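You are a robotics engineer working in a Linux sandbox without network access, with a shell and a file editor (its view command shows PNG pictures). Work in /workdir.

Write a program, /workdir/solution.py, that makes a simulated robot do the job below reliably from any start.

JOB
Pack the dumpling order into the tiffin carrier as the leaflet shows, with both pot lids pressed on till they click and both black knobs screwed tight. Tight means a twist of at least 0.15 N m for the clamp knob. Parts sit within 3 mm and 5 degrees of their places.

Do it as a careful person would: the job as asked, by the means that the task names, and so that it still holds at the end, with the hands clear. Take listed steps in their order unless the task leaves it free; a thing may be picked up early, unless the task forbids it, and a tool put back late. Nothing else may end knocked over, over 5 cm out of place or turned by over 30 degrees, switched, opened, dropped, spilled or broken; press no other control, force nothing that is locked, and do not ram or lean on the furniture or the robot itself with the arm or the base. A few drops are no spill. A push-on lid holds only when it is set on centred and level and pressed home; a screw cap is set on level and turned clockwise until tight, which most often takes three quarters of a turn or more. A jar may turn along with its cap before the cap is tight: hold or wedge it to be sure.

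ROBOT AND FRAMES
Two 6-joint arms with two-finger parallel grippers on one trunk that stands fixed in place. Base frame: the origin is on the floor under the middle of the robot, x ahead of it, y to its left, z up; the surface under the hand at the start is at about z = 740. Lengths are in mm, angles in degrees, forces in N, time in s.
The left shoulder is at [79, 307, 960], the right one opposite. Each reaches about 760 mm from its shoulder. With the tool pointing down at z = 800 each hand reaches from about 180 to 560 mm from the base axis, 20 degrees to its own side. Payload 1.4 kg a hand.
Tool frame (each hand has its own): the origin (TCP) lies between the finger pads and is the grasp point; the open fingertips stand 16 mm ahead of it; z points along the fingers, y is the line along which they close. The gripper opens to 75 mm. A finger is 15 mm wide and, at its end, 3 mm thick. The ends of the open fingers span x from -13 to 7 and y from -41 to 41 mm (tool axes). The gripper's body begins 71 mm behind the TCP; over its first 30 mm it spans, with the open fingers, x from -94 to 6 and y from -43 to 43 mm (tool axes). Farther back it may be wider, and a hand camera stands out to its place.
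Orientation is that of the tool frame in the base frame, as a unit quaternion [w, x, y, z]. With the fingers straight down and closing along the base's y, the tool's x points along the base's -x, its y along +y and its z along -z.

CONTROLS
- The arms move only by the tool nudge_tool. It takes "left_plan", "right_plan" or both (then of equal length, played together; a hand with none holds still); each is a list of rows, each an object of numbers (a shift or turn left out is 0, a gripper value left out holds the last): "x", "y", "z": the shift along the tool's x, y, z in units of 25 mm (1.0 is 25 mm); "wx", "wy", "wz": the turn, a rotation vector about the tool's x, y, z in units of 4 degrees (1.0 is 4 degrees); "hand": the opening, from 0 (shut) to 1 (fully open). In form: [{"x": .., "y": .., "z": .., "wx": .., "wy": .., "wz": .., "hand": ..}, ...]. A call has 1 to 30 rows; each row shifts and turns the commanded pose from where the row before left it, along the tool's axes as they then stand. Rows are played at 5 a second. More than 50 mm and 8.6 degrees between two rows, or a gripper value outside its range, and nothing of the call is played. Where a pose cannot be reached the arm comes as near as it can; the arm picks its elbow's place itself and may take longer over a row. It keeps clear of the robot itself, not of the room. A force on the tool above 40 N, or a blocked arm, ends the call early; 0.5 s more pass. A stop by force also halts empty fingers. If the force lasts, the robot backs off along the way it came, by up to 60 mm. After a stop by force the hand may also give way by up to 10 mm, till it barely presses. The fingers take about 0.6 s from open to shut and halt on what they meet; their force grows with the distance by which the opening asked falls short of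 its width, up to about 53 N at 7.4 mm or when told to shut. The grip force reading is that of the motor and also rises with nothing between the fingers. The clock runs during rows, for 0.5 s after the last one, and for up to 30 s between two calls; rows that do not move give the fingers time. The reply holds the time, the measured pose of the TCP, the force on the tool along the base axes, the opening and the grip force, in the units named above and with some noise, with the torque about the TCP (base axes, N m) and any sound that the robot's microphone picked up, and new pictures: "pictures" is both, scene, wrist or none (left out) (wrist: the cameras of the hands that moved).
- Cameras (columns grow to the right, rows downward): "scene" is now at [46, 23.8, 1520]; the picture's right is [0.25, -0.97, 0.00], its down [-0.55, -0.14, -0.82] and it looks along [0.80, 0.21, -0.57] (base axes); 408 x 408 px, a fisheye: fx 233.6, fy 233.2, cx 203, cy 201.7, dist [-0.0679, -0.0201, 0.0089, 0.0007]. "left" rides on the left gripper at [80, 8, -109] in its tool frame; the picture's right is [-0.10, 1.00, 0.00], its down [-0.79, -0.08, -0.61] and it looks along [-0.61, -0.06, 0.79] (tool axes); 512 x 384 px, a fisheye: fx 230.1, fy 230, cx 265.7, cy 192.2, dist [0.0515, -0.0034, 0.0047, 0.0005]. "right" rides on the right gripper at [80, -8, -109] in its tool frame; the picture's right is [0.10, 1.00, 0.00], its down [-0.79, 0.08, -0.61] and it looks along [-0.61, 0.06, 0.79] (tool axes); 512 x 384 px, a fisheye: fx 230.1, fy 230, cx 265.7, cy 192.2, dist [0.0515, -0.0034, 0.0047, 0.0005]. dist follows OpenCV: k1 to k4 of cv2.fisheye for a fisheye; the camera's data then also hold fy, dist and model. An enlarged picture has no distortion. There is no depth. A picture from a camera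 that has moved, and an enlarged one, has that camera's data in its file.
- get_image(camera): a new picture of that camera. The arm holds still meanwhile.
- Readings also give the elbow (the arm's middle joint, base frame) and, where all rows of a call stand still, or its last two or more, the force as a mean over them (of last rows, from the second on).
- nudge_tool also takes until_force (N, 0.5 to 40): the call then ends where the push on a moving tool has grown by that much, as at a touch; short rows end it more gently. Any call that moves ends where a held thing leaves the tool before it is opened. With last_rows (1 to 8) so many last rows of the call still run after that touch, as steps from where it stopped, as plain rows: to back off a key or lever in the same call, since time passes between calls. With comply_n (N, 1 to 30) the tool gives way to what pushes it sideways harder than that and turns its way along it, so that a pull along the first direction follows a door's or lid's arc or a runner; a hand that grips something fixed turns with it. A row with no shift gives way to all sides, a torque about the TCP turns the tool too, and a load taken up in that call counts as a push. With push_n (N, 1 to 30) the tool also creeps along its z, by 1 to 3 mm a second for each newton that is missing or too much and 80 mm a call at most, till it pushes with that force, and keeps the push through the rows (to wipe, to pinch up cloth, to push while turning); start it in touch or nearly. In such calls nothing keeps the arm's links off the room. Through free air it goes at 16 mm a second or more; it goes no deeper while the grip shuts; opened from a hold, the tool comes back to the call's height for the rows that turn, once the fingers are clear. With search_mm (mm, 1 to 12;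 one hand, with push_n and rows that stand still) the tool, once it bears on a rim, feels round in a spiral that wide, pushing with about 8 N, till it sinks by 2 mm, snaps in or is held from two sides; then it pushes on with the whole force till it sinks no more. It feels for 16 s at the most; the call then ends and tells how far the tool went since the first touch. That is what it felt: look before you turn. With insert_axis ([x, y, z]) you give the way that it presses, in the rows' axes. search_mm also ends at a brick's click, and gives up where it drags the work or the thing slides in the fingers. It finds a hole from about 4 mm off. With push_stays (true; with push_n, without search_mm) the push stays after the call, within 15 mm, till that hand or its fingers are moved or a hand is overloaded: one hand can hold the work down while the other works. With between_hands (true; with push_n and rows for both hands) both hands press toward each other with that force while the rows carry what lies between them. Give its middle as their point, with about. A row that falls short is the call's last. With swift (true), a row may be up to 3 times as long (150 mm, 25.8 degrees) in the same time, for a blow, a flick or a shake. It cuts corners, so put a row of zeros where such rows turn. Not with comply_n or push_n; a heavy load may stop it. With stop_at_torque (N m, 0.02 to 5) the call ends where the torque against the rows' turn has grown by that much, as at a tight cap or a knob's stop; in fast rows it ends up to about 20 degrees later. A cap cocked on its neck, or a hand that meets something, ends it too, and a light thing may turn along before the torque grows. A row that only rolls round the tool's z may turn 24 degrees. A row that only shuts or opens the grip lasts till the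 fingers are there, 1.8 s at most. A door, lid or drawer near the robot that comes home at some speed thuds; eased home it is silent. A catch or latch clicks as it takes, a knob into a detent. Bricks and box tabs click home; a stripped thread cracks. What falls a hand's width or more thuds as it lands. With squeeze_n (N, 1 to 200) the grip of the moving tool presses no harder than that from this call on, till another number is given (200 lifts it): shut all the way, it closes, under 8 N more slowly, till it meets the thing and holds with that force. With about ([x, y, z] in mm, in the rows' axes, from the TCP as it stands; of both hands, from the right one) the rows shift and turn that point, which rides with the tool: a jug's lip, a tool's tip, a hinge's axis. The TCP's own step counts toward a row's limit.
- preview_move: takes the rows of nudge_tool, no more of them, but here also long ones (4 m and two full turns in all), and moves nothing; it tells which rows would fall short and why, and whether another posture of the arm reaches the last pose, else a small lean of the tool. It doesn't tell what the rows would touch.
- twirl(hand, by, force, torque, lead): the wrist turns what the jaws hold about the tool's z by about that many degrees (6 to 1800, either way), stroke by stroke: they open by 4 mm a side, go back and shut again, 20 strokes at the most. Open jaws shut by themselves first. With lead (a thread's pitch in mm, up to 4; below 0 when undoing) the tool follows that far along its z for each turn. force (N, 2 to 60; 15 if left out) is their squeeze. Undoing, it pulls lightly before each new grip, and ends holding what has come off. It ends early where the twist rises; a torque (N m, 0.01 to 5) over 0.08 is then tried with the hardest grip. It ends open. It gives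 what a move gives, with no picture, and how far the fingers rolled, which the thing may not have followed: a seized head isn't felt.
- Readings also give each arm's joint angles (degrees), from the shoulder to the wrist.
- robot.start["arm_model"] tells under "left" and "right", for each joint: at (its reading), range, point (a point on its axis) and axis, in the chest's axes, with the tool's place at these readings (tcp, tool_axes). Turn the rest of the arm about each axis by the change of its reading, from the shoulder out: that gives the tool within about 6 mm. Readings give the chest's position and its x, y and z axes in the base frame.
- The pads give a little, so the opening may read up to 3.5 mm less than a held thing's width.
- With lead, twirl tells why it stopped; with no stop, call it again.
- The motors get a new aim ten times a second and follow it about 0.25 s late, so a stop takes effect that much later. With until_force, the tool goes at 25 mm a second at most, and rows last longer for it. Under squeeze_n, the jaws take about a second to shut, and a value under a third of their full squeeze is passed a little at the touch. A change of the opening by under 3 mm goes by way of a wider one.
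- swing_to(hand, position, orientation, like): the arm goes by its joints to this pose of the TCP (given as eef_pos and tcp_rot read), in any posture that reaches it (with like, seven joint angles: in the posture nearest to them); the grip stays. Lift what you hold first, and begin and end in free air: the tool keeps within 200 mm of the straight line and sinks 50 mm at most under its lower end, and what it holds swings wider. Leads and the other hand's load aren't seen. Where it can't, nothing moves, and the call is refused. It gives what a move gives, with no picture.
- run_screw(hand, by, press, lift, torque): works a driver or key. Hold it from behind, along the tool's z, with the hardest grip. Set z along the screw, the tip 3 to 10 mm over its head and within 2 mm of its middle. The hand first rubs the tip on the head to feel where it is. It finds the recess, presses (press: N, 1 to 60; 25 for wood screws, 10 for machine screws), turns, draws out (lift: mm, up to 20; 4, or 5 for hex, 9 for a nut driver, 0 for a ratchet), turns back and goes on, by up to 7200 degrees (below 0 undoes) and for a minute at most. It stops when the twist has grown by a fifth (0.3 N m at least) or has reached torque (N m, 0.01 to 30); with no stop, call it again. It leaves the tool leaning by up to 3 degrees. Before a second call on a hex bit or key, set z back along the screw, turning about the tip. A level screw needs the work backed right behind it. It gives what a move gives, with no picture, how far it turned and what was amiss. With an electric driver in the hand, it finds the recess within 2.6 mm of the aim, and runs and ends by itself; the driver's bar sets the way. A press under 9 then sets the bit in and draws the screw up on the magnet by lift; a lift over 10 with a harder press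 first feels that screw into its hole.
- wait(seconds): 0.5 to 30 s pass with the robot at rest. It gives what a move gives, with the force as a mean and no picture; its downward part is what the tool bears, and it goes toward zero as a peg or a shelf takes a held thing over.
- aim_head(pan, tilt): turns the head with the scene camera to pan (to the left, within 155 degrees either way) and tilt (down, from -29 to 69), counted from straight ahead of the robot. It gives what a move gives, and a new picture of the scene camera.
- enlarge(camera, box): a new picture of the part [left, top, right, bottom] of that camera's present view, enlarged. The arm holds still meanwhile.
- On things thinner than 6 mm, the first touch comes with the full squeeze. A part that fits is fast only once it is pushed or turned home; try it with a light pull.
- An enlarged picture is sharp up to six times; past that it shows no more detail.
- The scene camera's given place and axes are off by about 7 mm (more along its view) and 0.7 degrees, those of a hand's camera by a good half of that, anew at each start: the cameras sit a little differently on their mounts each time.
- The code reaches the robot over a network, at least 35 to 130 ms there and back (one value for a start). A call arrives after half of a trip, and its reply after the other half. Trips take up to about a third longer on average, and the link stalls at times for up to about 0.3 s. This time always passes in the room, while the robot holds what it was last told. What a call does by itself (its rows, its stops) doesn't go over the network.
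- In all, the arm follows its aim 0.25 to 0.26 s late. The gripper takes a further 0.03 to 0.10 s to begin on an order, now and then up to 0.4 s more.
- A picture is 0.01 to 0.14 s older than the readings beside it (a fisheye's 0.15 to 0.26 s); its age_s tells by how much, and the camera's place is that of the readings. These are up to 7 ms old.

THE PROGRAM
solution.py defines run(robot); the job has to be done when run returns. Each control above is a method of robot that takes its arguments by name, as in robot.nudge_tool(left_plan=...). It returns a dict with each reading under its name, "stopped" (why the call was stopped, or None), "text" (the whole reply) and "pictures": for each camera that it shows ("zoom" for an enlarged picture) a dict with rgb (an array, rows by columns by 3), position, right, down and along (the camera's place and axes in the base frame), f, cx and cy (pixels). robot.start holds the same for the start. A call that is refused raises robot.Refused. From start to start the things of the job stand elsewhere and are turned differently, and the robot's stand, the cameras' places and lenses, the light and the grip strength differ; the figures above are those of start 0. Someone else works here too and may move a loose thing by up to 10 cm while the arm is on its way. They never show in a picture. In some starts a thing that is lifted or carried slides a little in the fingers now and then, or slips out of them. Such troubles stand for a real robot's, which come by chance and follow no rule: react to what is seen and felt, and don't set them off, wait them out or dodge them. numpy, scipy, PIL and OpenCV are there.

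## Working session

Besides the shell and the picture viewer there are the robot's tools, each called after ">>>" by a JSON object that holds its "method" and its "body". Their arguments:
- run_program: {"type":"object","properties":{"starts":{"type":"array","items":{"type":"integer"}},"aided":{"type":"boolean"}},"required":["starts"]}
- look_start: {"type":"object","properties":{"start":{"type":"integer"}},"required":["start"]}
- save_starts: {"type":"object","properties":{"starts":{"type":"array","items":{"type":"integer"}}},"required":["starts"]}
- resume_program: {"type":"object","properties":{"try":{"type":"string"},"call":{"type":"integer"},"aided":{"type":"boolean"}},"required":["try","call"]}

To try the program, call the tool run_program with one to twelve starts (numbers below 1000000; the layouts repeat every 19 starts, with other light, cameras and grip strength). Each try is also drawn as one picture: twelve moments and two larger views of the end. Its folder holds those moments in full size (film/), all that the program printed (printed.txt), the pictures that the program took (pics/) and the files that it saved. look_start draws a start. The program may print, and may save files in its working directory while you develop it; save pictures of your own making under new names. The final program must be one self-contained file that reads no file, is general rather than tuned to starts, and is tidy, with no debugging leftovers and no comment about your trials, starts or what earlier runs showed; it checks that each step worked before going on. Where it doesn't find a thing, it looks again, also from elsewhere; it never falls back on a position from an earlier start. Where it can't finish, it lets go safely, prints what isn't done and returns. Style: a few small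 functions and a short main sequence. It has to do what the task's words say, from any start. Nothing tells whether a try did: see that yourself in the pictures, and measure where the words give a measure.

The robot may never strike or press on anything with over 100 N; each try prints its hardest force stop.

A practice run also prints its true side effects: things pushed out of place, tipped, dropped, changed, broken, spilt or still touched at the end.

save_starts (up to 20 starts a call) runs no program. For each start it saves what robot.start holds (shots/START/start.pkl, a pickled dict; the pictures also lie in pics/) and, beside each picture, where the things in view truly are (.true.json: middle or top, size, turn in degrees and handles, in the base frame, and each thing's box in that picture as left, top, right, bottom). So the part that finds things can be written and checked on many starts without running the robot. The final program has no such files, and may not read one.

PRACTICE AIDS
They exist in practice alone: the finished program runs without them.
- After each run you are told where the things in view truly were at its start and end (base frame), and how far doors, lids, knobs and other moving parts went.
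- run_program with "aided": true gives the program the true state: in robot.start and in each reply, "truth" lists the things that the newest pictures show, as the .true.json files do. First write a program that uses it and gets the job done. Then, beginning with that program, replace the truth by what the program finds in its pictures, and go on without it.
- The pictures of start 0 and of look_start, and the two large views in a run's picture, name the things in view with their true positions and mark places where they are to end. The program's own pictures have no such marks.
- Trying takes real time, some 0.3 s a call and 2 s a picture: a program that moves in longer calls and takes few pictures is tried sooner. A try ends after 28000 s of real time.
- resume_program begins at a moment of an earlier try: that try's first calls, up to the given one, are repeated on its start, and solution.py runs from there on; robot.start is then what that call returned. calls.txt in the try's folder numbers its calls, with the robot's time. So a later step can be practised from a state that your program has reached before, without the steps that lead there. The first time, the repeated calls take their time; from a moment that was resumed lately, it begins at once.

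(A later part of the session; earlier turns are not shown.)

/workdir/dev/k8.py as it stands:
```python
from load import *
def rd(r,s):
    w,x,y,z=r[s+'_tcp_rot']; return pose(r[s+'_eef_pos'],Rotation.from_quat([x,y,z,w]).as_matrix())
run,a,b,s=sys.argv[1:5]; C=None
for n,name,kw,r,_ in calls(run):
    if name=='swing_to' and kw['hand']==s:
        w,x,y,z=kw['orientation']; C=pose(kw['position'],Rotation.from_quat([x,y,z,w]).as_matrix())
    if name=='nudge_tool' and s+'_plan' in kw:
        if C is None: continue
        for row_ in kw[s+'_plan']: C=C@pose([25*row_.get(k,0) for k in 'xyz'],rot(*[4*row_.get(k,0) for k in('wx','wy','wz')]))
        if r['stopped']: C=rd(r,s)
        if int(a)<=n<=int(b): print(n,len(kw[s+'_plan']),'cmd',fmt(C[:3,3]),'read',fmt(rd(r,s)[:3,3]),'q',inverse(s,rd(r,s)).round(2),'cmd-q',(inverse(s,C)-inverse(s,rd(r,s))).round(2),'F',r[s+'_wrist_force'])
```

```bash
cd /workdir; cat src/g_plan.py
```

```text
# ---------------------------------------------------------------- grasps, and ways to carry things

# pick: the tool on the thing as it lies; hold: the same once the closing fingers have drawn it in line.
Grasp = collections.namedtuple("Grasp", "pick hold opening cost")
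Way = collections.namedtuple("Way", "arm grasp goal cost")
NEAR, WIDE = 2.0, 10.0      # clearance where the hand has looked, and on its way
KNOB_OPENING, STEP = 40.0, 4    # how wide the fingers go round a knob, and the finest turn they give it
# For things gripped from above: their width, and how high the fingertips stay above their foot.
TOP_GRIPS = {"parcel": (28, 7.5), "pot": (38, 9), "dish": (35, 9), "lid": (45, 2), "knob": (26, 3.5), "cover": (23, 4.5)}


def attitude(yaw=0, pitch=0, lean=0):
    """Tool axes: pitched about the line along which the fingers close, and that line leaning."""
    return rot(0, 0, yaw) @ rot(lean, 0, 0) @ rot(0, -pitch, 0) @ DOWN


def from_above(kind, x, R):
    width, floor = TOP_GRIPS[kind]
    tips = box((-7, 7), (-width / 2 - 3, width / 2 + 3), [5]) @ R.T
    return backed(pose((x, 0, floor - tips[:, 2].min()), R), 11)


def tin_grasps():
    """One long wall between the fingers; a leaning hand reaches farther, and tips the empty tin up as it shuts."""
    for side, flip, x, pitch, lean in itertools.product(
            (0, 180), (0, 180), (0, -20, 20, -32, 32, -55, 55), (0, -10, 10, -20, 20, -32, 32, 45), (0, 10, 20, 30, 38, 44)):
        rim, depth = flat(0, 0, 0, side) @ pose((x, -41, TIN_HEIGHT)), min(25, 28 * np.cos(np.radians(lean)))
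        hold, slant = backed(pose(R=attitude(flip, pitch)), 16 - depth), depth * np.tan(np.radians(lean))
        yield Grasp(rim @ pose(R=rot(lean, 0, 0)) @ pose((0, -slant / 2, 0)) @ hold, rim @ hold, max(18, slant + 10),
                    abs(x) / 40 + abs(pitch) / 25 + (lean / 25) ** 2)


def handle_grasps():
    """Across the bar; near its end and with the very fingertips to reach farthest."""
    for yaw, (x, ahead), pitch, lean in itertools.product(
            (0, 180), ((0, 4), (-15, 4), (15, 4), (-24, 7), (24, 7)), (0, -15, 15, -30, 30), range(-72, 73, 8)):
        hold = backed(pose((x, 0, BAR), attitude(yaw, pitch, lean)), ahead)
        yield Grasp(hold, hold, 28, abs(x) / 20 + (ahead - 4) / 3 + abs(pitch) / 25 + (lean / 45) ** 2)


def long_grasps(kind, offsets):
    """Across a parcel or the cover's ridge; fingers that come askew turn it as they shut."""
    manners = [(askew, 0, 11) for askew in (0, -20, 20, -35, 35, -45, 45)] + [(0, lean, 5) for lean in (0, -7, 7)]
    for yaw, x, pitch, (askew, lean, spare) in itertools.product(
            (0, 180), offsets, (0, -10, 10, -20, 20, -30, 30, 38, 45), manners):
        hold, a = from_above(kind, x, attitude(yaw, pitch)), np.radians(abs(askew))
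        pick = flat(x, 0, 0, askew) @ flat(-x, 0, 0) @ from_above(kind, x, attitude(yaw, pitch, lean))
        yield Grasp(pick, hold, (TOP_GRIPS[kind][0] + 18 * np.sin(a)) / np.cos(a) + spare,
                    abs(x) / (112 if kind == "cover" else 14) + (pitch / 25) ** 2 + max(pitch, 0) / 50
                    + abs(askew) / 15 + abs(lean) / 4 + (11 - spare) / 4)


def round_grasps(kind):
    for yaw, pitch in itertools.product(range(0, 360, 15), (0, -10, 10, -20, 20, 30, 38, 44, 49)):
        hold = from_above(kind, 0, attitude(yaw, pitch))
        yield Grasp(hold, hold, TOP_GRIPS[kind][0] + 12, abs(pitch) / 15)


@functools.lru_cache(None)
def grasps(kind):
    """All grasps of a kind of thing, as one Grasp of arrays."""
    family = (tin_grasps() if "tin" in kind else handle_grasps() if kind == "handle"
              else long_grasps(kind, (0, -14, 14)) if kind == "parcel"
              else long_grasps(kind, (0, -25, 25, -55, 55)) if kind == "cover" else round_grasps(kind))
    return Grasp(*map(np.array, zip(*family)))


def clearance(world, arm, q, width, ignore, load=None):
    """For each set of joint angles, how far the arm and its load (points in the tool frame) keep from everything."""
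    forearm, wrist, tool = arm.model(q)
    hand = np.vstack([hand_shape(round(width)).cloud(7), CAMERA_SHAPE.cloud(9)])
    parts = [(forearm, FOREARM_SHAPE.cloud(20), 12), (wrist, WRIST_SHAPE.cloud(20), 12),
             (tool, hand, .04 * norm(hand, axis=1) - .7)] + [(tool, load, 0)] * (load is not None)
    points = np.concatenate([apply(T, cloud) for T, cloud, _ in parts], 1)
    cells, z = cells_of(points), points[..., 2] + NEAR - 1
    gaps = np.maximum(z - world.ground[cells], np.minimum(z - TABLE, world.leeway[cells]))
    low = points[..., 2] < TABLE + ROD_TOP + 35
    some, least = points[low], gaps[low]
    for thing in world.things:
        corners = apply(thing.T, thing.shape.corners)
        near = ((some > corners.min(0) - 30) & (some < corners.max(0) + 30)).all(1)
        if thing is not ignore and near.any():
            least[near] = np.minimum(least[near], thing.distance(some[near]))
    gaps[low] = least
    return (gaps - np.concatenate([np.broadcast_to(play, len(cloud)) for _, cloud, play in parts])).min(1)


def way_out(world, arm, T, width, ignore, load=None, least=-2.0):
    """How far the hand must draw back from T (straight up, with a load) to be in the open; None if it can't."""
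    steps = np.arange(0, 200, 8.0)
    poses = backed(T, steps) if load is None else shifted(T, np.outer(steps, UP))
    q = arm.joints(poses)
    blocked = (arm.room(poses) < min(least, 0)) | (clearance(world, arm, q, width, ignore) < least)
    count = np.argmax(np.r_[blocked, True])
    if count > 4:
        gaps = clearance(world, arm, q[4:count], width, None if load is None else ignore, load)
        free = gaps > (WIDE + 1 if count < 20 else np.clip(gaps[-1] - 1, NEAR + 2, WIDE + 1))     # as beside the wall
        return steps[4 + free.argmax()] if free.any() else None


def load_of(thing, hold):
    return apply(inv(hold), thing.shape.cloud(9))


def strain(arm, T):
    """A cost for poses near the end of the arm's reach."""
    room = np.minimum(arm.room(T), arm.room(shifted(T, 32 * UP)))
    return np.where(room > 1, (np.maximum(16 - room, 0) / 9) ** 2, np.inf)


def likeness(poses, T):
    """1 for poses that are the same as T, falling to 0 for those that are some cm or 30 degrees from it."""
    return np.exp(-(((poses - T)[..., :3, :] * (2, 2, 2, 1 / 40)) ** 2).sum((-1, -2)))


def find_way(world, thing, goals, upright=False, tries=250):
    """The easiest arm, grasp and goal (of poses, each with a cost) for carrying the thing in one go."""
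    family, start = grasps(thing.kind), thing.T
    poses, extra = map(np.array, zip(*goals))
    tools = poses @ family.hold[:, None]
    exact = poses[0, 2, 3] > TABLE + 1 and not thing.shape.big      # a steep hand can't see well how it holds these
    usable = tilt_of(family.hold) > 180 - (1 if upright else 90 if not exact else 22 if thing.kind == "parcel" else 31)
    if thing.parent:
        usable &= abs(family.pick - family.hold).max((1, 2)) < 1e-6
    costs = np.full((len(world.arms), *tools.shape[:2]), np.inf)
    for table, arm in zip(costs, world.arms):
        first = family.cost + strain(arm, start @ family.pick) + .3 * (arm is not world.busy)
        rows = np.isfinite(first) & usable
        table[rows] = first[rows, None] + extra + strain(arm, tools[rows])
    order, picks = costs.copy(), set()      # what is like something that didn't fit is tried later
    for _ in range(tries):
        a, g, k = np.unravel_index(order.argmin(), order.shape)
        if np.isinf(order[a, g, k]):
            return None
        arm, grasp = world.arms[a], Grasp(*(column[g] for column in family))
        if (a, g) not in picks and not can_stop(world, arm, thing, start, grasp.pick, grasp):
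            order[a] += .3 * likeness(family.pick, grasp.pick)[:, None]
            order[a, g] = np.inf
        elif can_stop(world, arm, thing, poses[k], grasp.hold, grasp._replace(opening=release_width(thing))):
            return Way(arm, grasp, k, costs[a, g, k])
        else:
            like = likeness(tools, tools[g, k])
            order[a] += .3 * like / (1.001 - like) + .05 * (norm(poses[:, :3, 3] - poses[k, :3, 3], axis=1) < 1)
            order[a, g, k] = np.inf
            picks.add((a, g))


def release_width(thing):
    return TOP_GRIPS[thing.kind][0] + 5 if thing.kind in TOP_GRIPS else 24 if thing.kind == "handle" else 12


def can_stop(world, arm, thing, T, tool, grasp):
    """Whether the hand gets to and from the thing at T, both empty and with it."""
    with thing.supposed(T):
        return all(way_out(world, arm, T @ tool, grasp.opening, thing, load, NEAR)
                   for load in (None, load_of(thing, grasp.hold)))


def free_spots(world, thing, reserved=()):
    """Places on the table with room round them for the thing, those near it and within easy reach first."""
    others = [other for other in world.things if other is not thing]
    room = np.where(world.ground > TABLE, 0, distance_from(others + list(reserved)))
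    room[:int((world.bounds[0] + 10 - CORNER[0]) / CELL)] = 0
    yaws = range(0, 180, 15 if thing.shape.big else 45) if thing.shape.period else [0]
    spots = np.array([flat(0, 0, TABLE, yaw) for yaw in yaws])
    spots = shifted(spots[:, None], box(np.arange(world.bounds[0] + 25, 720, 12), np.arange(-480, 520, 12), [0])).reshape(-1, 4, 4)
    space = room[cells_of(apply(spots, thing.shape.cloud(12)))].min(1)
    x, y = spots[:, :2, 3].T
    costs = (norm(spots[:, :2, 3] - thing.at[:2], axis=1) / 150 + np.maximum(np.hypot(x - 60, abs(y) - 300) - 470, 0) / 20
             + np.maximum(32 - space, 0) / 8 + np.maximum(world.bounds[0] + 50 - x, 0) / 20)
    costs[space < 16] = np.inf
    while np.isfinite(costs.min()):
        best = spots[costs.argmin()]
        yield best
        costs[(norm(spots[:, :2, 3] - best[:2, 3], axis=1) < 30) & (spots[:, :2, 0] @ best[:2, 0] > .9)] = np.inf


def alike(thing, T):
    """The poses in which the thing looks as it does at T."""
    return [T @ flat(0, 0, 0, yaw) for yaw in range(0, 360, thing.shape.period or 15)]


def rake_strokes(thing):
    """Tool poses with the shut fingers hooked over the thing's far side, each with the way to pull and a cost.

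    A short hook comes down on the far edge; a full one clears it.
    """
    cloud = thing.shape.cloud(4) @ thing.T[:3, :3].T
    for heading, aside in itertools.product(range(-50, 51, 10), range(-60, 61, 15)):
        axes = rot(0, 0, heading)
        ahead, across, up = (cloud @ axes).T
        askew = abs(wrap(heading - yaw_of(thing.T), 90)) * bool(thing.shape.period)
        for tilt, roll, short in itertools.product((40, 46, 52, 57), (-90, 90), (0, .8)):
            if ((abs(across - aside) < 3) & (up > 8)).any():
                beyond = ahead + (1 - short) * (up - 2) * np.tan(np.radians(tilt + 8))
                tip = thing.at + axes @ (beyond[(abs(across - aside) < 9) & (up > 8)].max() + 4, aside, 4.5)
                yield (backed(pose(tip, attitude(heading, tilt) @ rot(0, 0, roll)), 16), -axes[:, 0],
                       3 * abs(aside) / thing.shape.size + askew / 20 + tilt / 20 + short)


def find_rake(world, thing):
    """The arm, its pose and its stroke for raking the thing nearer; None if there is none."""
    room = distance_from([other for other in world.things if other is not thing])
    cloud, options = apply(thing.T, thing.shape.cloud(12)), []
    for (tool, way, cost), length in itertools.product(rake_strokes(thing), (130, 100, 70)):
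        swept = cloud + np.arange(20, length + 15, 10)[:, None, None] * way
        if room[cells_of(swept)].min() > 10:
            options.append((tool, length * way, cost - length / 40))
    if options:
        tools, strokes, costs = map(np.array, zip(*options))
        costs = np.array([costs + strain(arm, tools) + strain(arm, shifted(tools, strokes)) for arm in world.arms])
        for a, k in zip(*np.unravel_index(costs.argsort(None)[:min(200, np.isfinite(costs).sum())], costs.shape)):
            arm, path = world.arms[a], shifted(tools[k], np.linspace(0, strokes[k], 8))
            if clearance(world, arm, arm.joints(path), 0, thing).min() > NEAR:
                return arm, tools[k], strokes[k]


def find_stroke(world, knob):
    """The arm and its poses on the knob, a STEP apart, for the longest easy clockwise stroke."""
    options = []
    for arm, pitch in itertools.product(world.arms, (0, 8, 15)):
        holds = shifted(np.array([from_above("knob", 0, attitude(-yaw, pitch)) for yaw in range(0, 520, STEP)]), 2.5 * UP)
        free = clearance(world, arm, arm.joints(knob.T @ holds), KNOB_OPENING, knob) > NEAR
        costs = np.where(free, strain(arm, knob.T @ holds), np.inf) + pitch / 15
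        options += [(costs[k:k + count].max() + 120 / count, arm, holds[k:k + count])
                    for k in range(0, 360 // STEP, 2) for count in (39, 31, 23, 15)]
    for cost, arm, holds in sorted(options, key=lambda option: option[0]):
        if np.isfinite(cost) and way_out(world, arm, knob.T @ holds[0], KNOB_OPENING, knob):
            return arm, holds
    raise Setback("no hand gets at the knob")


def kept_level(arm, q):
    """Joint angles much like these, along which the hand tilts no more than from the first to the last."""
    T = arm.model(q)[2]
    ups = np.einsum("nij,nj->ni", T[:, :3, :3], unit(np.linspace(T[0, 2, :3], T[-1, 2, :3], len(q))))
    return within_limits(arm.joints(shifted(T, 0, np.degrees(np.cross(ups, UP)))), 1.5)


def route(world, arm, end, width):
    """Joint angles that take the arm and its load from where it is to end, round everything."""
    held, start = arm.held, arm.target
    in_hand = inv(arm.hand.T) @ held.T if held else None
    load = load_of(held, inv(in_hand)) if held else None
    ends = np.array([start, end])
    margin = min(WIDE, clearance(world, arm, ends, width, held, load).min() - 2)

    def vias(q):
        T = arm.model(q)[2]
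        inward = unit(np.r_[np.array([60, 300 * SIDES[arm.side]]) - T[:2, 3], 0])
        shifts = [up * UP + pull * inward for up in (20, 0, 50, 90, 130, 170, 230) for pull in (0, 50, 110, 180)]
        return within_limits(arm.joints(shifted(T, np.array(shifts))))

    def leg(i, j, step):
        q = sweep(stops[i], stops[j], step)
        return kept_level(arm, np.vstack([stops[i], q]))[1:] if held else q

    @functools.lru_cache(None)
    def room(i, j):
        q = leg(i, j, 1.2)
        if held:
            path, usual = arm.model(q)[2] @ in_hand, arm.model(ends)[2] @ in_hand
            if (tilt_of(path).max() > tilt_of(usual).max() + (15 if held.kind in ("pot", "dish") else 35)
                    or path[:, 0, 3].min() < min(world.bounds[0] + 10, usual[:, 0, 3].min() - 15)):
                return -np.inf
        return clearance(world, arm, q, width, held, load).min() - 6 * (min(i, j) > 1)

    stops = np.vstack([ends, vias(start), vias(end)])
    places = np.c_[arm.model(stops)[2][:, :3, 3], stops]
    lengths, half = norm(places[:, None] - places, axis=-1), len(stops) // 2 + 1
    pairs = sorted(itertools.product(range(2, half), range(half, len(stops))),
                   key=lambda ij: lengths[0, ij[0]] + lengths[ij] + lengths[ij[1], 1])
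    for least, (i, j) in itertools.product((margin, min(margin, 4)), pairs):
        if room(0, i) > least and room(j, 1) > least and room(i, j) > least:
            legs = [leg(a, b, 3 if held else 4.5) for a, b in ((0, i), (i, j), (j, 1))]
            return np.vstack([np.vstack([q, q[-1]]) for q in legs])
    raise Setback("no free path for the %s hand" % arm.side)


# ---------------------------------------------------------------- where the carrier is packed

def plate_gap(path, thing):
    """How near the frame's plate comes to the thing on its way through these poses."""
    points = apply(inv(np.array(path)), apply(thing.T, thing.shape.cloud(12)))
    return norm(np.maximum(abs(points[..., :2]) - (75, 9.3), 0), axis=-1).min() - 31


def plan_station(world, frame):
    """A path for the frame to a place that both hands reach from above, and the things in its way."""
    options, start = [], frame.T
    yaw = yaw_of(start) + wrap(90 - yaw_of(start), 180)
    nearest = max(world.bounds[0] + 42, 370)
    for x, y, turn in itertools.product(np.arange(nearest, max(nearest, 430) + 1, 15), range(-30, 31, 15), (0, .5, .85)):
        end = flat(x, y, TABLE, yaw)
        via = flat(start[0, 3] + turn * (x - start[0, 3]), start[1, 3], TABLE, yaw) if turn else start
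        path = between(start, via, 12, 2) + between(via, end, 12, 2)
        blockers = [thing for thing in world.things if thing is not frame and not thing.parent and (
            plate_gap(path, thing) < min(14, plate_gap([start], thing) - 3)
            or plate_gap([end], thing) < (14 if thing.shape.big else 36))]
        cost = sum(6 if thing.shape.big else 1 for thing in blockers) + abs(y) / 30 + max(x - 400, 0) / 40 + turn / 5
        options.append((cost, path, blockers))
    return min(options, key=lambda option: option[0])[1:]


def rod_grasp(world, arm, frame, path):
    """How this hand holds the rod on its side all along the path, in the frame's axes."""
    poses, x = np.array([frame.T] + path[::3] + path[-1:]), ROD * SIDES[arm.side] * np.sign(frame.T[1, 0])
    options = []
    for heading, pitch in itertools.product(range(0, 61, 10), range(20, 76, 5)):
        hold = backed(pose((x, 0, 112), attitude(-np.sign(frame.T[1, 0]) * 90 - SIDES[arm.side] * heading, pitch)), 2)
        options.append((strain(arm, poses @ hold).max() + pitch / 40 + abs(heading - 25) / 40, hold))
    for cost, hold in sorted(options, key=lambda option: option[0]):
        if (np.isfinite(cost) and way_out(world, arm, frame.T @ hold, 30, frame, least=NEAR)
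                and clearance(world, arm, arm.joints(poses @ hold), 30, frame).min() > WIDE):
            return hold
    raise Setback("the %s hand can't reach its rod" % arm.side)


def seats(thing, x, z):
    """The poses, relative to its holder, in which the thing may be set down at x and z, each with a cost."""
    if thing.kind != "parcel":
        return [(T, 0) for T in alike(thing, flat(x, 0, z))]
    return [(T @ pose(R=rot(roll, pitch, 0)), (abs(roll) + abs(pitch)) / 8)
            for T in alike(thing, flat(x, 0, z, 90)) for roll in (0, -6, 6) for pitch in (0, -5, 5)]
```

```bash
cd /workdir/dev; export OMP_NUM_THREADS=1 OPENBLAS_NUM_THREADS=1; python3 k8.py 032_start121 398 455 left 2>&1 | cut -c1-230; cat js.py; cat ../src/b_shapes.py | head -150
```

```text
398 8 cmd [365.9 0.6 815.7] read [367.3 0.3 818.4] q [-43.09  40.99  85.16  45.32   6.68 -40.29] cmd-q [-0.3   0.21  0.27 -0.2   0.54 -0.1 ] F [-0.2, 0.1, 0.6]
399 6 cmd [366.1 -0.0 816.6] read [367.6 -0.8 820.6] q [-43.36  40.71  85.1   45.33   7.16 -40.27] cmd-q [-0.23  0.51  0.08 -0.03  0.41 -0.01] F [0.6, 0.6, 0.0]
401 5 cmd [366.0 0.4 805.9] read [367.2 -0.4 809.3] q [-43.41  41.83  85.92  43.61   7.24 -39.99] cmd-q [-0.2   0.32  0.26 -0.28  0.38  0.2 ] F [1.2, 0.2, 0.8]
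402 2 cmd [366.0 0.4 805.9] read [367.2 1.1 809.1] q [-43.42  41.92  85.81  43.92   7.56 -39.64] cmd-q [-0.19  0.24  0.38 -0.59  0.07 -0.15] F [-0.8, -0.3, 0.1]
403 6 cmd [361.9 -0.2 845.7] read [362.4 0.9 840.9] q [-43.88  38.42  84.08  49.04   7.6  -39.97] cmd-q [-0.27 -0.71  0.04  0.21  0.36 -0.37] F [0.2, -0.4, -0.2]
404 15 cmd [419.3 27.6 856.6] read [420.2 26.7 856.9] q [-32.21  49.64  61.83  68.69  -0.01 -62.96] cmd-q [ 0.27  0.12  0.01  0.32 -0.61 -0.27] F [-0.5, 0.7, 1.0]
408 15 cmd [360.0 1.0 838.3] read [361.7 0.8 842.6] q [-43.82  38.1   84.21  49.19   7.4  -40.62] cmd-q [-0.21  0.48  0.21 -0.19  0.19  0.01] F [-0.2, -0.6, 0.5]
410 6 cmd [360.5 0.1 831.4] read [362.4 -0.3 835.2] q [-43.86  38.93  84.59  47.99   7.42 -40.77] cmd-q [-0.25  0.35  0.33 -0.27  0.26  0.19] F [-0.6, 0.3, 0.4]
412 6 cmd [365.7 0.0 806.0] read [367.1 -1.6 810.3] q [-43.5   42.11  85.19  44.34   7.2  -40.32] cmd-q [ 0.1   0.18  0.76 -0.7  -0.23  0.14] F [-0.9, -0.3, 0.0]
413 2 cmd [365.7 0.0 806.0] read [367.3 -1.8 809.9] q [-43.4   42.14  85.23  44.18   6.94 -40.24] cmd-q [ 0.01  0.14  0.71 -0.54  0.03  0.06] F [0.9, 0.6, 0.9]
414 3 cmd [367.5 -3.6 809.1] read [368.4 -3.2 810.3] q [-43.63  42.52  84.44  44.84   7.73 -41.8 ] cmd-q [-0.18 -0.04  0.36 -0.37  0.23 -0.34] F [-0.3, 0.5, -0.9]
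415 2 cmd [367.5 -3.6 809.1] read [369.2 -3.8 811.1] q [-43.61  42.51  84.26  44.87   7.72 -41.78] cmd-q [-0.2  -0.03  0.55 -0.39  0.24 -0.37] F [-0.6, 0.1, 0.4]
416 6 cmd [363.7 -5.3 847.7] read [363.4 -3.8 842.6] q [-44.22  39.14  82.44  50.22   8.06 -42.49] cmd-q [-0.14 -0.75  0.06 -0.03  0.08 -0.  ] F [0.3, 0.1, -1.1]
417 15 cmd [419.0 26.2 856.2] read [418.6 24.1 857.8] q [-32.38  49.68  61.65  68.89  -0.58 -63.23] cmd-q [ 0.3   0.28 -0.08  0.21 -0.12 -0.03] F [-0.7, 0.9, 0.2]
421 12 cmd [363.3 -2.6 838.4] read [364.5 -4.0 840.6] q [-43.95  39.38  82.52  49.84   7.67 -42.94] cmd-q [-0.04  0.16  0.25  0.01  0.18 -0.01] F [-1.0, 0.2, 0.6]
423 6 cmd [363.6 -3.3 831.6] read [365.5 -5.0 834.8] q [-43.98  40.18  82.53  49.12   7.77 -43.19] cmd-q [-0.09  0.05  0.68 -0.38  0.16  0.27] F [-0.6, -1.2, 0.2]
425 6 cmd [369.9 -1.9 806.0] read [369.5 -4.0 809.5] q [-43.56  42.68  84.35  44.66   7.78 -42.65] cmd-q [ 0.2   0.57 -0.16  0.13  0.11  0.09] F [-0.3, 0.1, 0.2]
426 2 cmd [369.9 -1.9 806.0] read [369.4 -4.7 808.1] q [-43.61  42.98  84.16  44.63   7.7  -42.59] cmd-q [0.25 0.27 0.03 0.17 0.19 0.03] F [0.1, -0.4, 1.9]
427 3 cmd [368.9 -3.7 813.7] read [369.0 -4.9 810.2] q [-43.57  42.41  84.67  44.28   7.43 -42.43] cmd-q [ 0.2  -0.57  0.15  0.34 -0.27  0.03] F [1.1, -0.8, -0.5]
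428 3 cmd [366.0 -1.2 813.1] read [365.4 -2.1 810.6] q [-43.57  42.16  85.02  45.02   7.29 -42.5 ] cmd-q [ 0.17 -0.37  0.04  0.2  -0.07  0.12] F [-1.0, 0.9, -0.3]
429 3 cmd [368.6 -1.0 805.7] read [367.5 -2.5 809.9] q [-43.55  42.43  84.69  44.88   7.61 -42.44] cmd-q [ 0.11  0.4   0.31 -0.64  0.33  0.14] F [-1.8, 2.2, 1.0]
430 3 cmd [368.5 -1.8 805.4] read [367.4 -3.2 809.9] q [-43.63  42.38  84.78  44.68   7.61 -42.39] cmd-q [ 0.13  0.38  0.44 -0.82  0.24  0.13] F [-1.0, -0.3, 2.7]
431 2 cmd [368.5 -1.8 805.4] read [368.6 -4.0 809.1] q [-43.59  42.61  84.58  44.49   7.6  -42.35] cmd-q [ 0.1   0.15  0.64 -0.63  0.25  0.09] F [-0.5, -0.1, -0.6]
432 6 cmd [363.2 -5.4 845.7] read [362.9 -4.4 840.6] q [-44.24  39.13  82.94  49.6    7.93 -42.97] cmd-q [-0.1  -0.68 -0.06  0.19  0.08 -0.09] F [-0.5, -0.3, 0.5]
433 14 cmd [418.9 26.3 856.3] read [418.4 25.7 858.1] q [-32.32  49.5   61.88  68.94  -0.34 -63.06] cmd-q [ 0.23  0.44 -0.3   0.2  -0.35 -0.19] F [-0.7, 0.8, 0.2]
437 12 cmd [364.1 -1.9 837.9] read [365.2 -2.8 842.1] q [-43.63  38.88  83.03  49.5    7.31 -42.96] cmd-q [-0.12  0.74 -0.27  0.28  0.22  0.32] F [0.3, -0.2, 1.0]
439 6 cmd [364.2 -3.3 831.4] read [365.4 -4.6 834.7] q [-43.95  40.08  82.74  48.89   7.63 -42.47] cmd-q [-0.09  0.2   0.44 -0.33  0.19  0.42] F [0.1, -0.9, -0.2]
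441 6 cmd [371.0 -2.2 805.8] read [369.3 -4.4 808.3] q [-43.65  43.15  83.81  45.02   7.76 -42.07] cmd-q [ 0.33  0.32  0.05 -0.22  0.05  0.24] F [-0.1, 0.5, 0.1]
442 6 cmd [372.2 -2.6 806.8] read [373.4 -5.7 812.7] q [-43.39  42.83  83.3   45.01   7.69 -41.87] cmd-q [ 0.21  0.59  0.38 -0.2  -0.06  0.06] F [0.4, 0.0, 1.6]
443 6 cmd [370.3 -2.0 804.5] read [370.0 -4.2 809.0] q [-43.36  43.01  83.91  44.91   7.26 -42.26] cmd-q [ 0.14  0.63 -0.04 -0.08  0.18  0.32] F [0.3, -0.2, 0.2]
444 6 cmd [370.9 -2.5 805.0] read [370.8 -5.6 810.5] q [-43.5   42.93  83.68  44.88   7.39 -41.91] cmd-q [0.24 0.75 0.   0.02 0.15 0.08] F [-0.2, -0.1, 0.8]
445 2 cmd [370.9 -2.5 805.0] read [370.0 -5.4 806.8] q [-43.43  43.43  83.7   44.69   7.06 -41.78] cmd-q [ 0.18  0.25 -0.03  0.22  0.48 -0.05] F [1.2, -0.2, 0.9]
446 3 cmd [370.7 -2.3 814.5] read [368.2 -2.5 812.6] q [-43.54  41.99  84.8   44.89   7.77 -42.51] cmd-q [ 0.2  -0.2  -0.1  -0.13  0.12 -0.01] F [-1.6, 2.3, -0.9]
447 3 cmd [367.5 -1.9 806.4] read [368.3 -2.6 812.1] q [-43.53  42.02  84.88  44.67   7.65 -42.04] cmd-q [ 0.19  0.82 -0.03 -0.23 -0.55  0.14] F [-0.2, 0.0, 2.3]
448 3 cmd [366.9 -2.4 805.1] read [368.5 -2.7 812.1] q [-43.42  42.28  84.43  45.12   7.42 -42.2 ] cmd-q [ 0.07  0.7   0.51 -0.82 -0.45 -0.19] F [0.3, 0.0, 2.8]
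449 3 cmd [366.3 -2.5 803.8] read [368.3 -3.0 812.0] q [-43.46  42.3   84.41  45.12   7.42 -42.24] cmd-q [ 0.02  0.6   0.98 -1.32 -0.4  -0.14] F [0.2, -0.1, 2.6]
450 2 cmd [366.3 -2.5 803.8] read [368.0 -3.3 811.0] q [-43.52  42.25  84.76  44.67   7.43 -42.28] cmd-q [ 0.08  0.66  0.63 -0.87 -0.4  -0.09] F [0.3, 0.0, 1.3]
451 6 cmd [361.4 -6.1 846.9] read [361.0 -3.9 841.7] q [-44.05  38.69  83.44  49.54   7.1  -42.84] cmd-q [-0.14 -0.37 -0.62  0.57 -0.08 -0.14] F [0.7, 0.1, -0.5]
452 15 cmd [418.8 26.7 855.4] read [418.8 25.3 857.4] q [-32.18  49.73  61.69  68.95  -0.75 -63.14] cmd-q [ 0.23  0.29 -0.01  0.12 -0.19 -0.15] F [-0.8, 0.6, 0.0]
import sys,glob,cv2,numpy as np
run=glob.glob(f'/workdir/runs/{sys.argv[1]}*')[0]; cols=int(sys.argv[2]); fs=[f for p in sys.argv[3:] for f in sorted(glob.glob(f'{run}/*{p}*.jpg'))]
ims=[]
for f in fs:
    im=cv2.imread(f)
    for k in range(0,im.shape[1],512):
        t=im[:,k:k+512].copy(); cv2.putText(t,f.split('/')[-1][:-4],(4,16),0,.5,(0,0,255),1); ims.append(t)
H=max(i.shape[0] for i in ims); out=np.zeros((H*((len(ims)+cols-1)//cols),512*cols,3),np.uint8)
for j,im in enumerate(ims): out[j//cols*H:j//cols*H+im.shape[0],j%cols*512:j%cols*512+im.shape[1]]=im
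cv2.imwrite('/workdir/pics/a.png',out); print(len(ims))
# ---------------------------------------------------------------- the shapes of the parts

# How an edge shows: its inner side has a hue (centre, half width, least saturation) or a brightness.
HUES = {"red": (0, 13, .35), "sauce": (20, 11, .4), "wood": (25, 10, .35), "yellow": (47, 11, .35),
        "leaf": (82, 22, .3), "green": (134, 20, .3), "blue": (207, 14, .3), "navy": (224, 14, .4),
        "cream": (42, 22, .1), "greenish": (110, 45, .15)}
LOOKS = list(HUES) + ["light", "dark", "any"]


def outline(length, width, radius, z, x=0.0, steps=9):
    """Points round a level rectangle with rounded corners, anticlockwise."""
    points = []
    for k, (sx, sy) in enumerate([(1, 1), (-1, 1), (-1, -1), (1, -1)]):
        a = np.radians(90 * k + np.linspace(0, 90, steps))
        points.append(np.c_[x + sx * (length / 2 - radius) + radius * np.cos(a),
                            sy * (width / 2 - radius) + radius * np.sin(a), np.full(steps, z)])
    return np.vstack(points)


def circle(diameter, z, x=0.0):
    a = np.radians(np.arange(0, 360, 10))
    return np.c_[x + diameter / 2 * np.cos(a), diameter / 2 * np.sin(a), np.full(len(a), z)]


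def turned(*profile, x=0.0):
    return np.vstack([circle(diameter, z, x) for diameter, z in profile])


def box(xs, ys, zs):
    return np.array(list(itertools.product(xs, ys, zs)), float)


class Shape:
    """Convex blocks (for hiding and clearance) and sampled edges (for matching with pictures)."""

    def __init__(self, period=180):
        self.period = period            # turn after which it looks the same; 0 for a round thing
        self.blocks, self.corners = [], np.zeros((0, 3))
        self.edges = np.zeros((0, 15))  # point, tangent, two normals, tube radius, is a ring, look

    def _edge(self, a, b, n1, n2, radius, ring, look):
        count = max(1, round(norm(b - a) / 2.5))
        rest = np.r_[unit(b - a), n1, n2, radius, ring, LOOKS.index(look)]
        return [np.r_[a + (b - a) * (k + .5) / count, rest] for k in range(count)]

    def block(self, points):
        planes = np.unique(ConvexHull(points).equations.round(4), axis=0)
        middle = (points.min(0) + points.max(0)) / 2
        self.blocks.append((points, planes, middle, norm(points - middle, axis=1).max()))
        self.corners = np.vstack([self.corners, points])
        self.size = norm(self.corners, axis=1).max()
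        self.big = self.size > 50
        return self

    @functools.lru_cache(None)
    def cloud(self, spacing):
        """Points all over the blocks' faces."""
        points = []
        for block, *_ in self.blocks:
            for corners in block[ConvexHull(block).simplices]:
                n = int(norm(corners - np.roll(corners, 1, 0), axis=1).max() / spacing) + 1
                points.append(np.array([(i, j, n - i - j) for i in range(n + 1) for j in range(n + 1 - i)]) @ corners / n)
        points = np.vstack([self.corners] + points)
        return points[np.unique((points / spacing).round(), axis=0, return_index=True)[1]]

    def contour(self, points, look, where=lambda point: True):
        """The silhouette of the points' convex hull, from wherever it is seen."""
        hull, rows = ConvexHull(points), []
        for face, neighbours in enumerate(hull.neighbors):
            for k, other in enumerate(neighbours):
                n1, n2 = hull.equations[face, :3], hull.equations[other, :3]
                if other > face and n1 @ n2 < .9999:
                    rows += self._edge(*points[np.delete(hull.simplices[face], k)], n1, n2, 0, 0, look)
        self.edges = np.vstack([self.edges] + [row for row in rows if where(row)])
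        return self

    def body(self, points, look):
        return self.block(points).contour(points, look)

    def ring(self, points, look, side=1, radius=0.0):
        """A level loop seen from above; what has the look lies inside it (side 1) or outside (-1)."""
        rows = []
        for a, b in zip(points, np.roll(points, -1, 0)):
            rows += self._edge(a, b, UP, side * np.cross(unit(b - a), UP), radius, 1, look)
        self.edges = np.vstack([self.edges] + rows)
        return self


ROD, ROD_TOP = 96.0, 151.0              # from the middle to a rod or an eye; a rod's height
PLATE, TIN_HEIGHT, TIN_FLOOR, EYE_TOP, RIDGE, STRAP, BAR = 7.0, 36.0, 4.0, 27.6, 14.0, 5.0, 36.0
LID_SEAT, THREAD_TOP, KNOB_SEAT = 20.0, 138.5, 134.0     # a lid over its tin's foot; a knob loose and tight
BAYS, RINGS = (-50.0, 50.0, 0.0), (-55.0, 55.0)


def with_eyes(shape, diameter, low, high, rim=2.5, hole=6.8, look="light"):
    for x in (-ROD, ROD):
        shape.block(turned((diameter, low), (diameter, high), x=x)[::3]).ring(circle(hole, high, x), look, -1)
        shape.contour(turned((diameter, high - rim), (diameter, high), x=x), look, where=lambda p: abs(p[0]) > 91)
    return shape


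def tin_shape(colour):
    shape = Shape().block(box((-80, 80), (-37, 37), (0, TIN_FLOOR)))
    outer, inner = outline(170, 84, 16, 0, steps=3), outline(165, 79, 13.5, 0, steps=3)
    for k in range(len(outer)):
        foot = np.vstack([outer[[k - 1, k]], inner[[k - 1, k]]])
        shape.block(np.vstack([foot, foot + TIN_HEIGHT * UP]))
    shape.contour(np.vstack([outline(167.3, 81.1, 15, z) for z in (0, 34.6)]), colour, where=lambda p: p[2] < 30)
    rim = outline(167.7, 81.6, 14.8, 34.6)
    shape.ring(rim, colour, 1, -1.4).ring(rim, "dark", 1, 1.4)
    return with_eyes(shape, 18.6, EYE_TOP - 3, EYE_TOP)


def frame_shape():
    shape = Shape().block(np.vstack([outline(212, 80.5, 31, z, steps=4) for z in (0, PLATE)]))
    shape.ring(outline(212, 80.5, 31, 4), "light")
    for x in (-ROD, ROD):
        rod = turned((5.8, PLATE), (5.8, ROD_TOP - 2.5), (4, ROD_TOP - .3), x=x)
        shape.block(rod[::3]).contour(rod, "any")
    return shape


def cover_shape():
    shape = Shape().block(np.vstack([outline(170, 84, 16, z, steps=3) for z in (0, 2.5)]))
    shape.block(box((-75, 75), (-11.5, 11.5), (2.5, RIDGE))).ring(outline(166.3, 80.4, 14.6, 2.7), "light")
    shape.contour(np.vstack([outline(170.5, 85, 16.5, z) for z in (.5, 3)]), "dark")
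    return with_eyes(shape, 18.3, 0, 2.5)


def handle_shape():
    shape = Shape().block(box((-88, 88), (-8.8, 8.8), (0, STRAP))).block(box((-51, 51), (-2.5, 2.5), (STRAP, 38.3)))
    shape.contour(box((-86, 86), (-8.8, 8.8), (STRAP - .3, STRAP)), "any", where=lambda p: abs(p[0]) < 85)
    shape.body(turned((14.4, -34), (14.4, 34))[:, ::-1] + (0, 0, BAR), "wood")
    return with_eyes(shape, 21.1, 0, STRAP, rim=.3, hole=8.8, look="any")


def parcel_shape(width=27.7):
    """A parcel, squeezed to this width."""
    layers = [(64, 22, 3, 0), (67.4, 27, 3, 4), (67, 27.7, 3, 8), (62, 26.5, 3, 12), (51, 20.6, 3, 14.5)]
    coarse, fine = (np.vstack([outline(*layer, steps=steps) for layer in layers]) * (1, width / 27.7, 1) for steps in (2, 3))
    return Shape().block(coarse).contour(fine, "greenish")


def round_shape(look, *profile, sunk=0.0):
    """A turned part; sunk lowers its block's top below a ring that is seen there."""
    points = turned(*profile)
    shape = Shape(0).contour(points, look)
    return shape.block(np.minimum(points, (99, 99, profile[-1][1] - sunk))[::3])
```

```bash
cd /workdir/dev; python3 js.py 032_start121 3 0407 0420 0436 0455
```

```text
12
```

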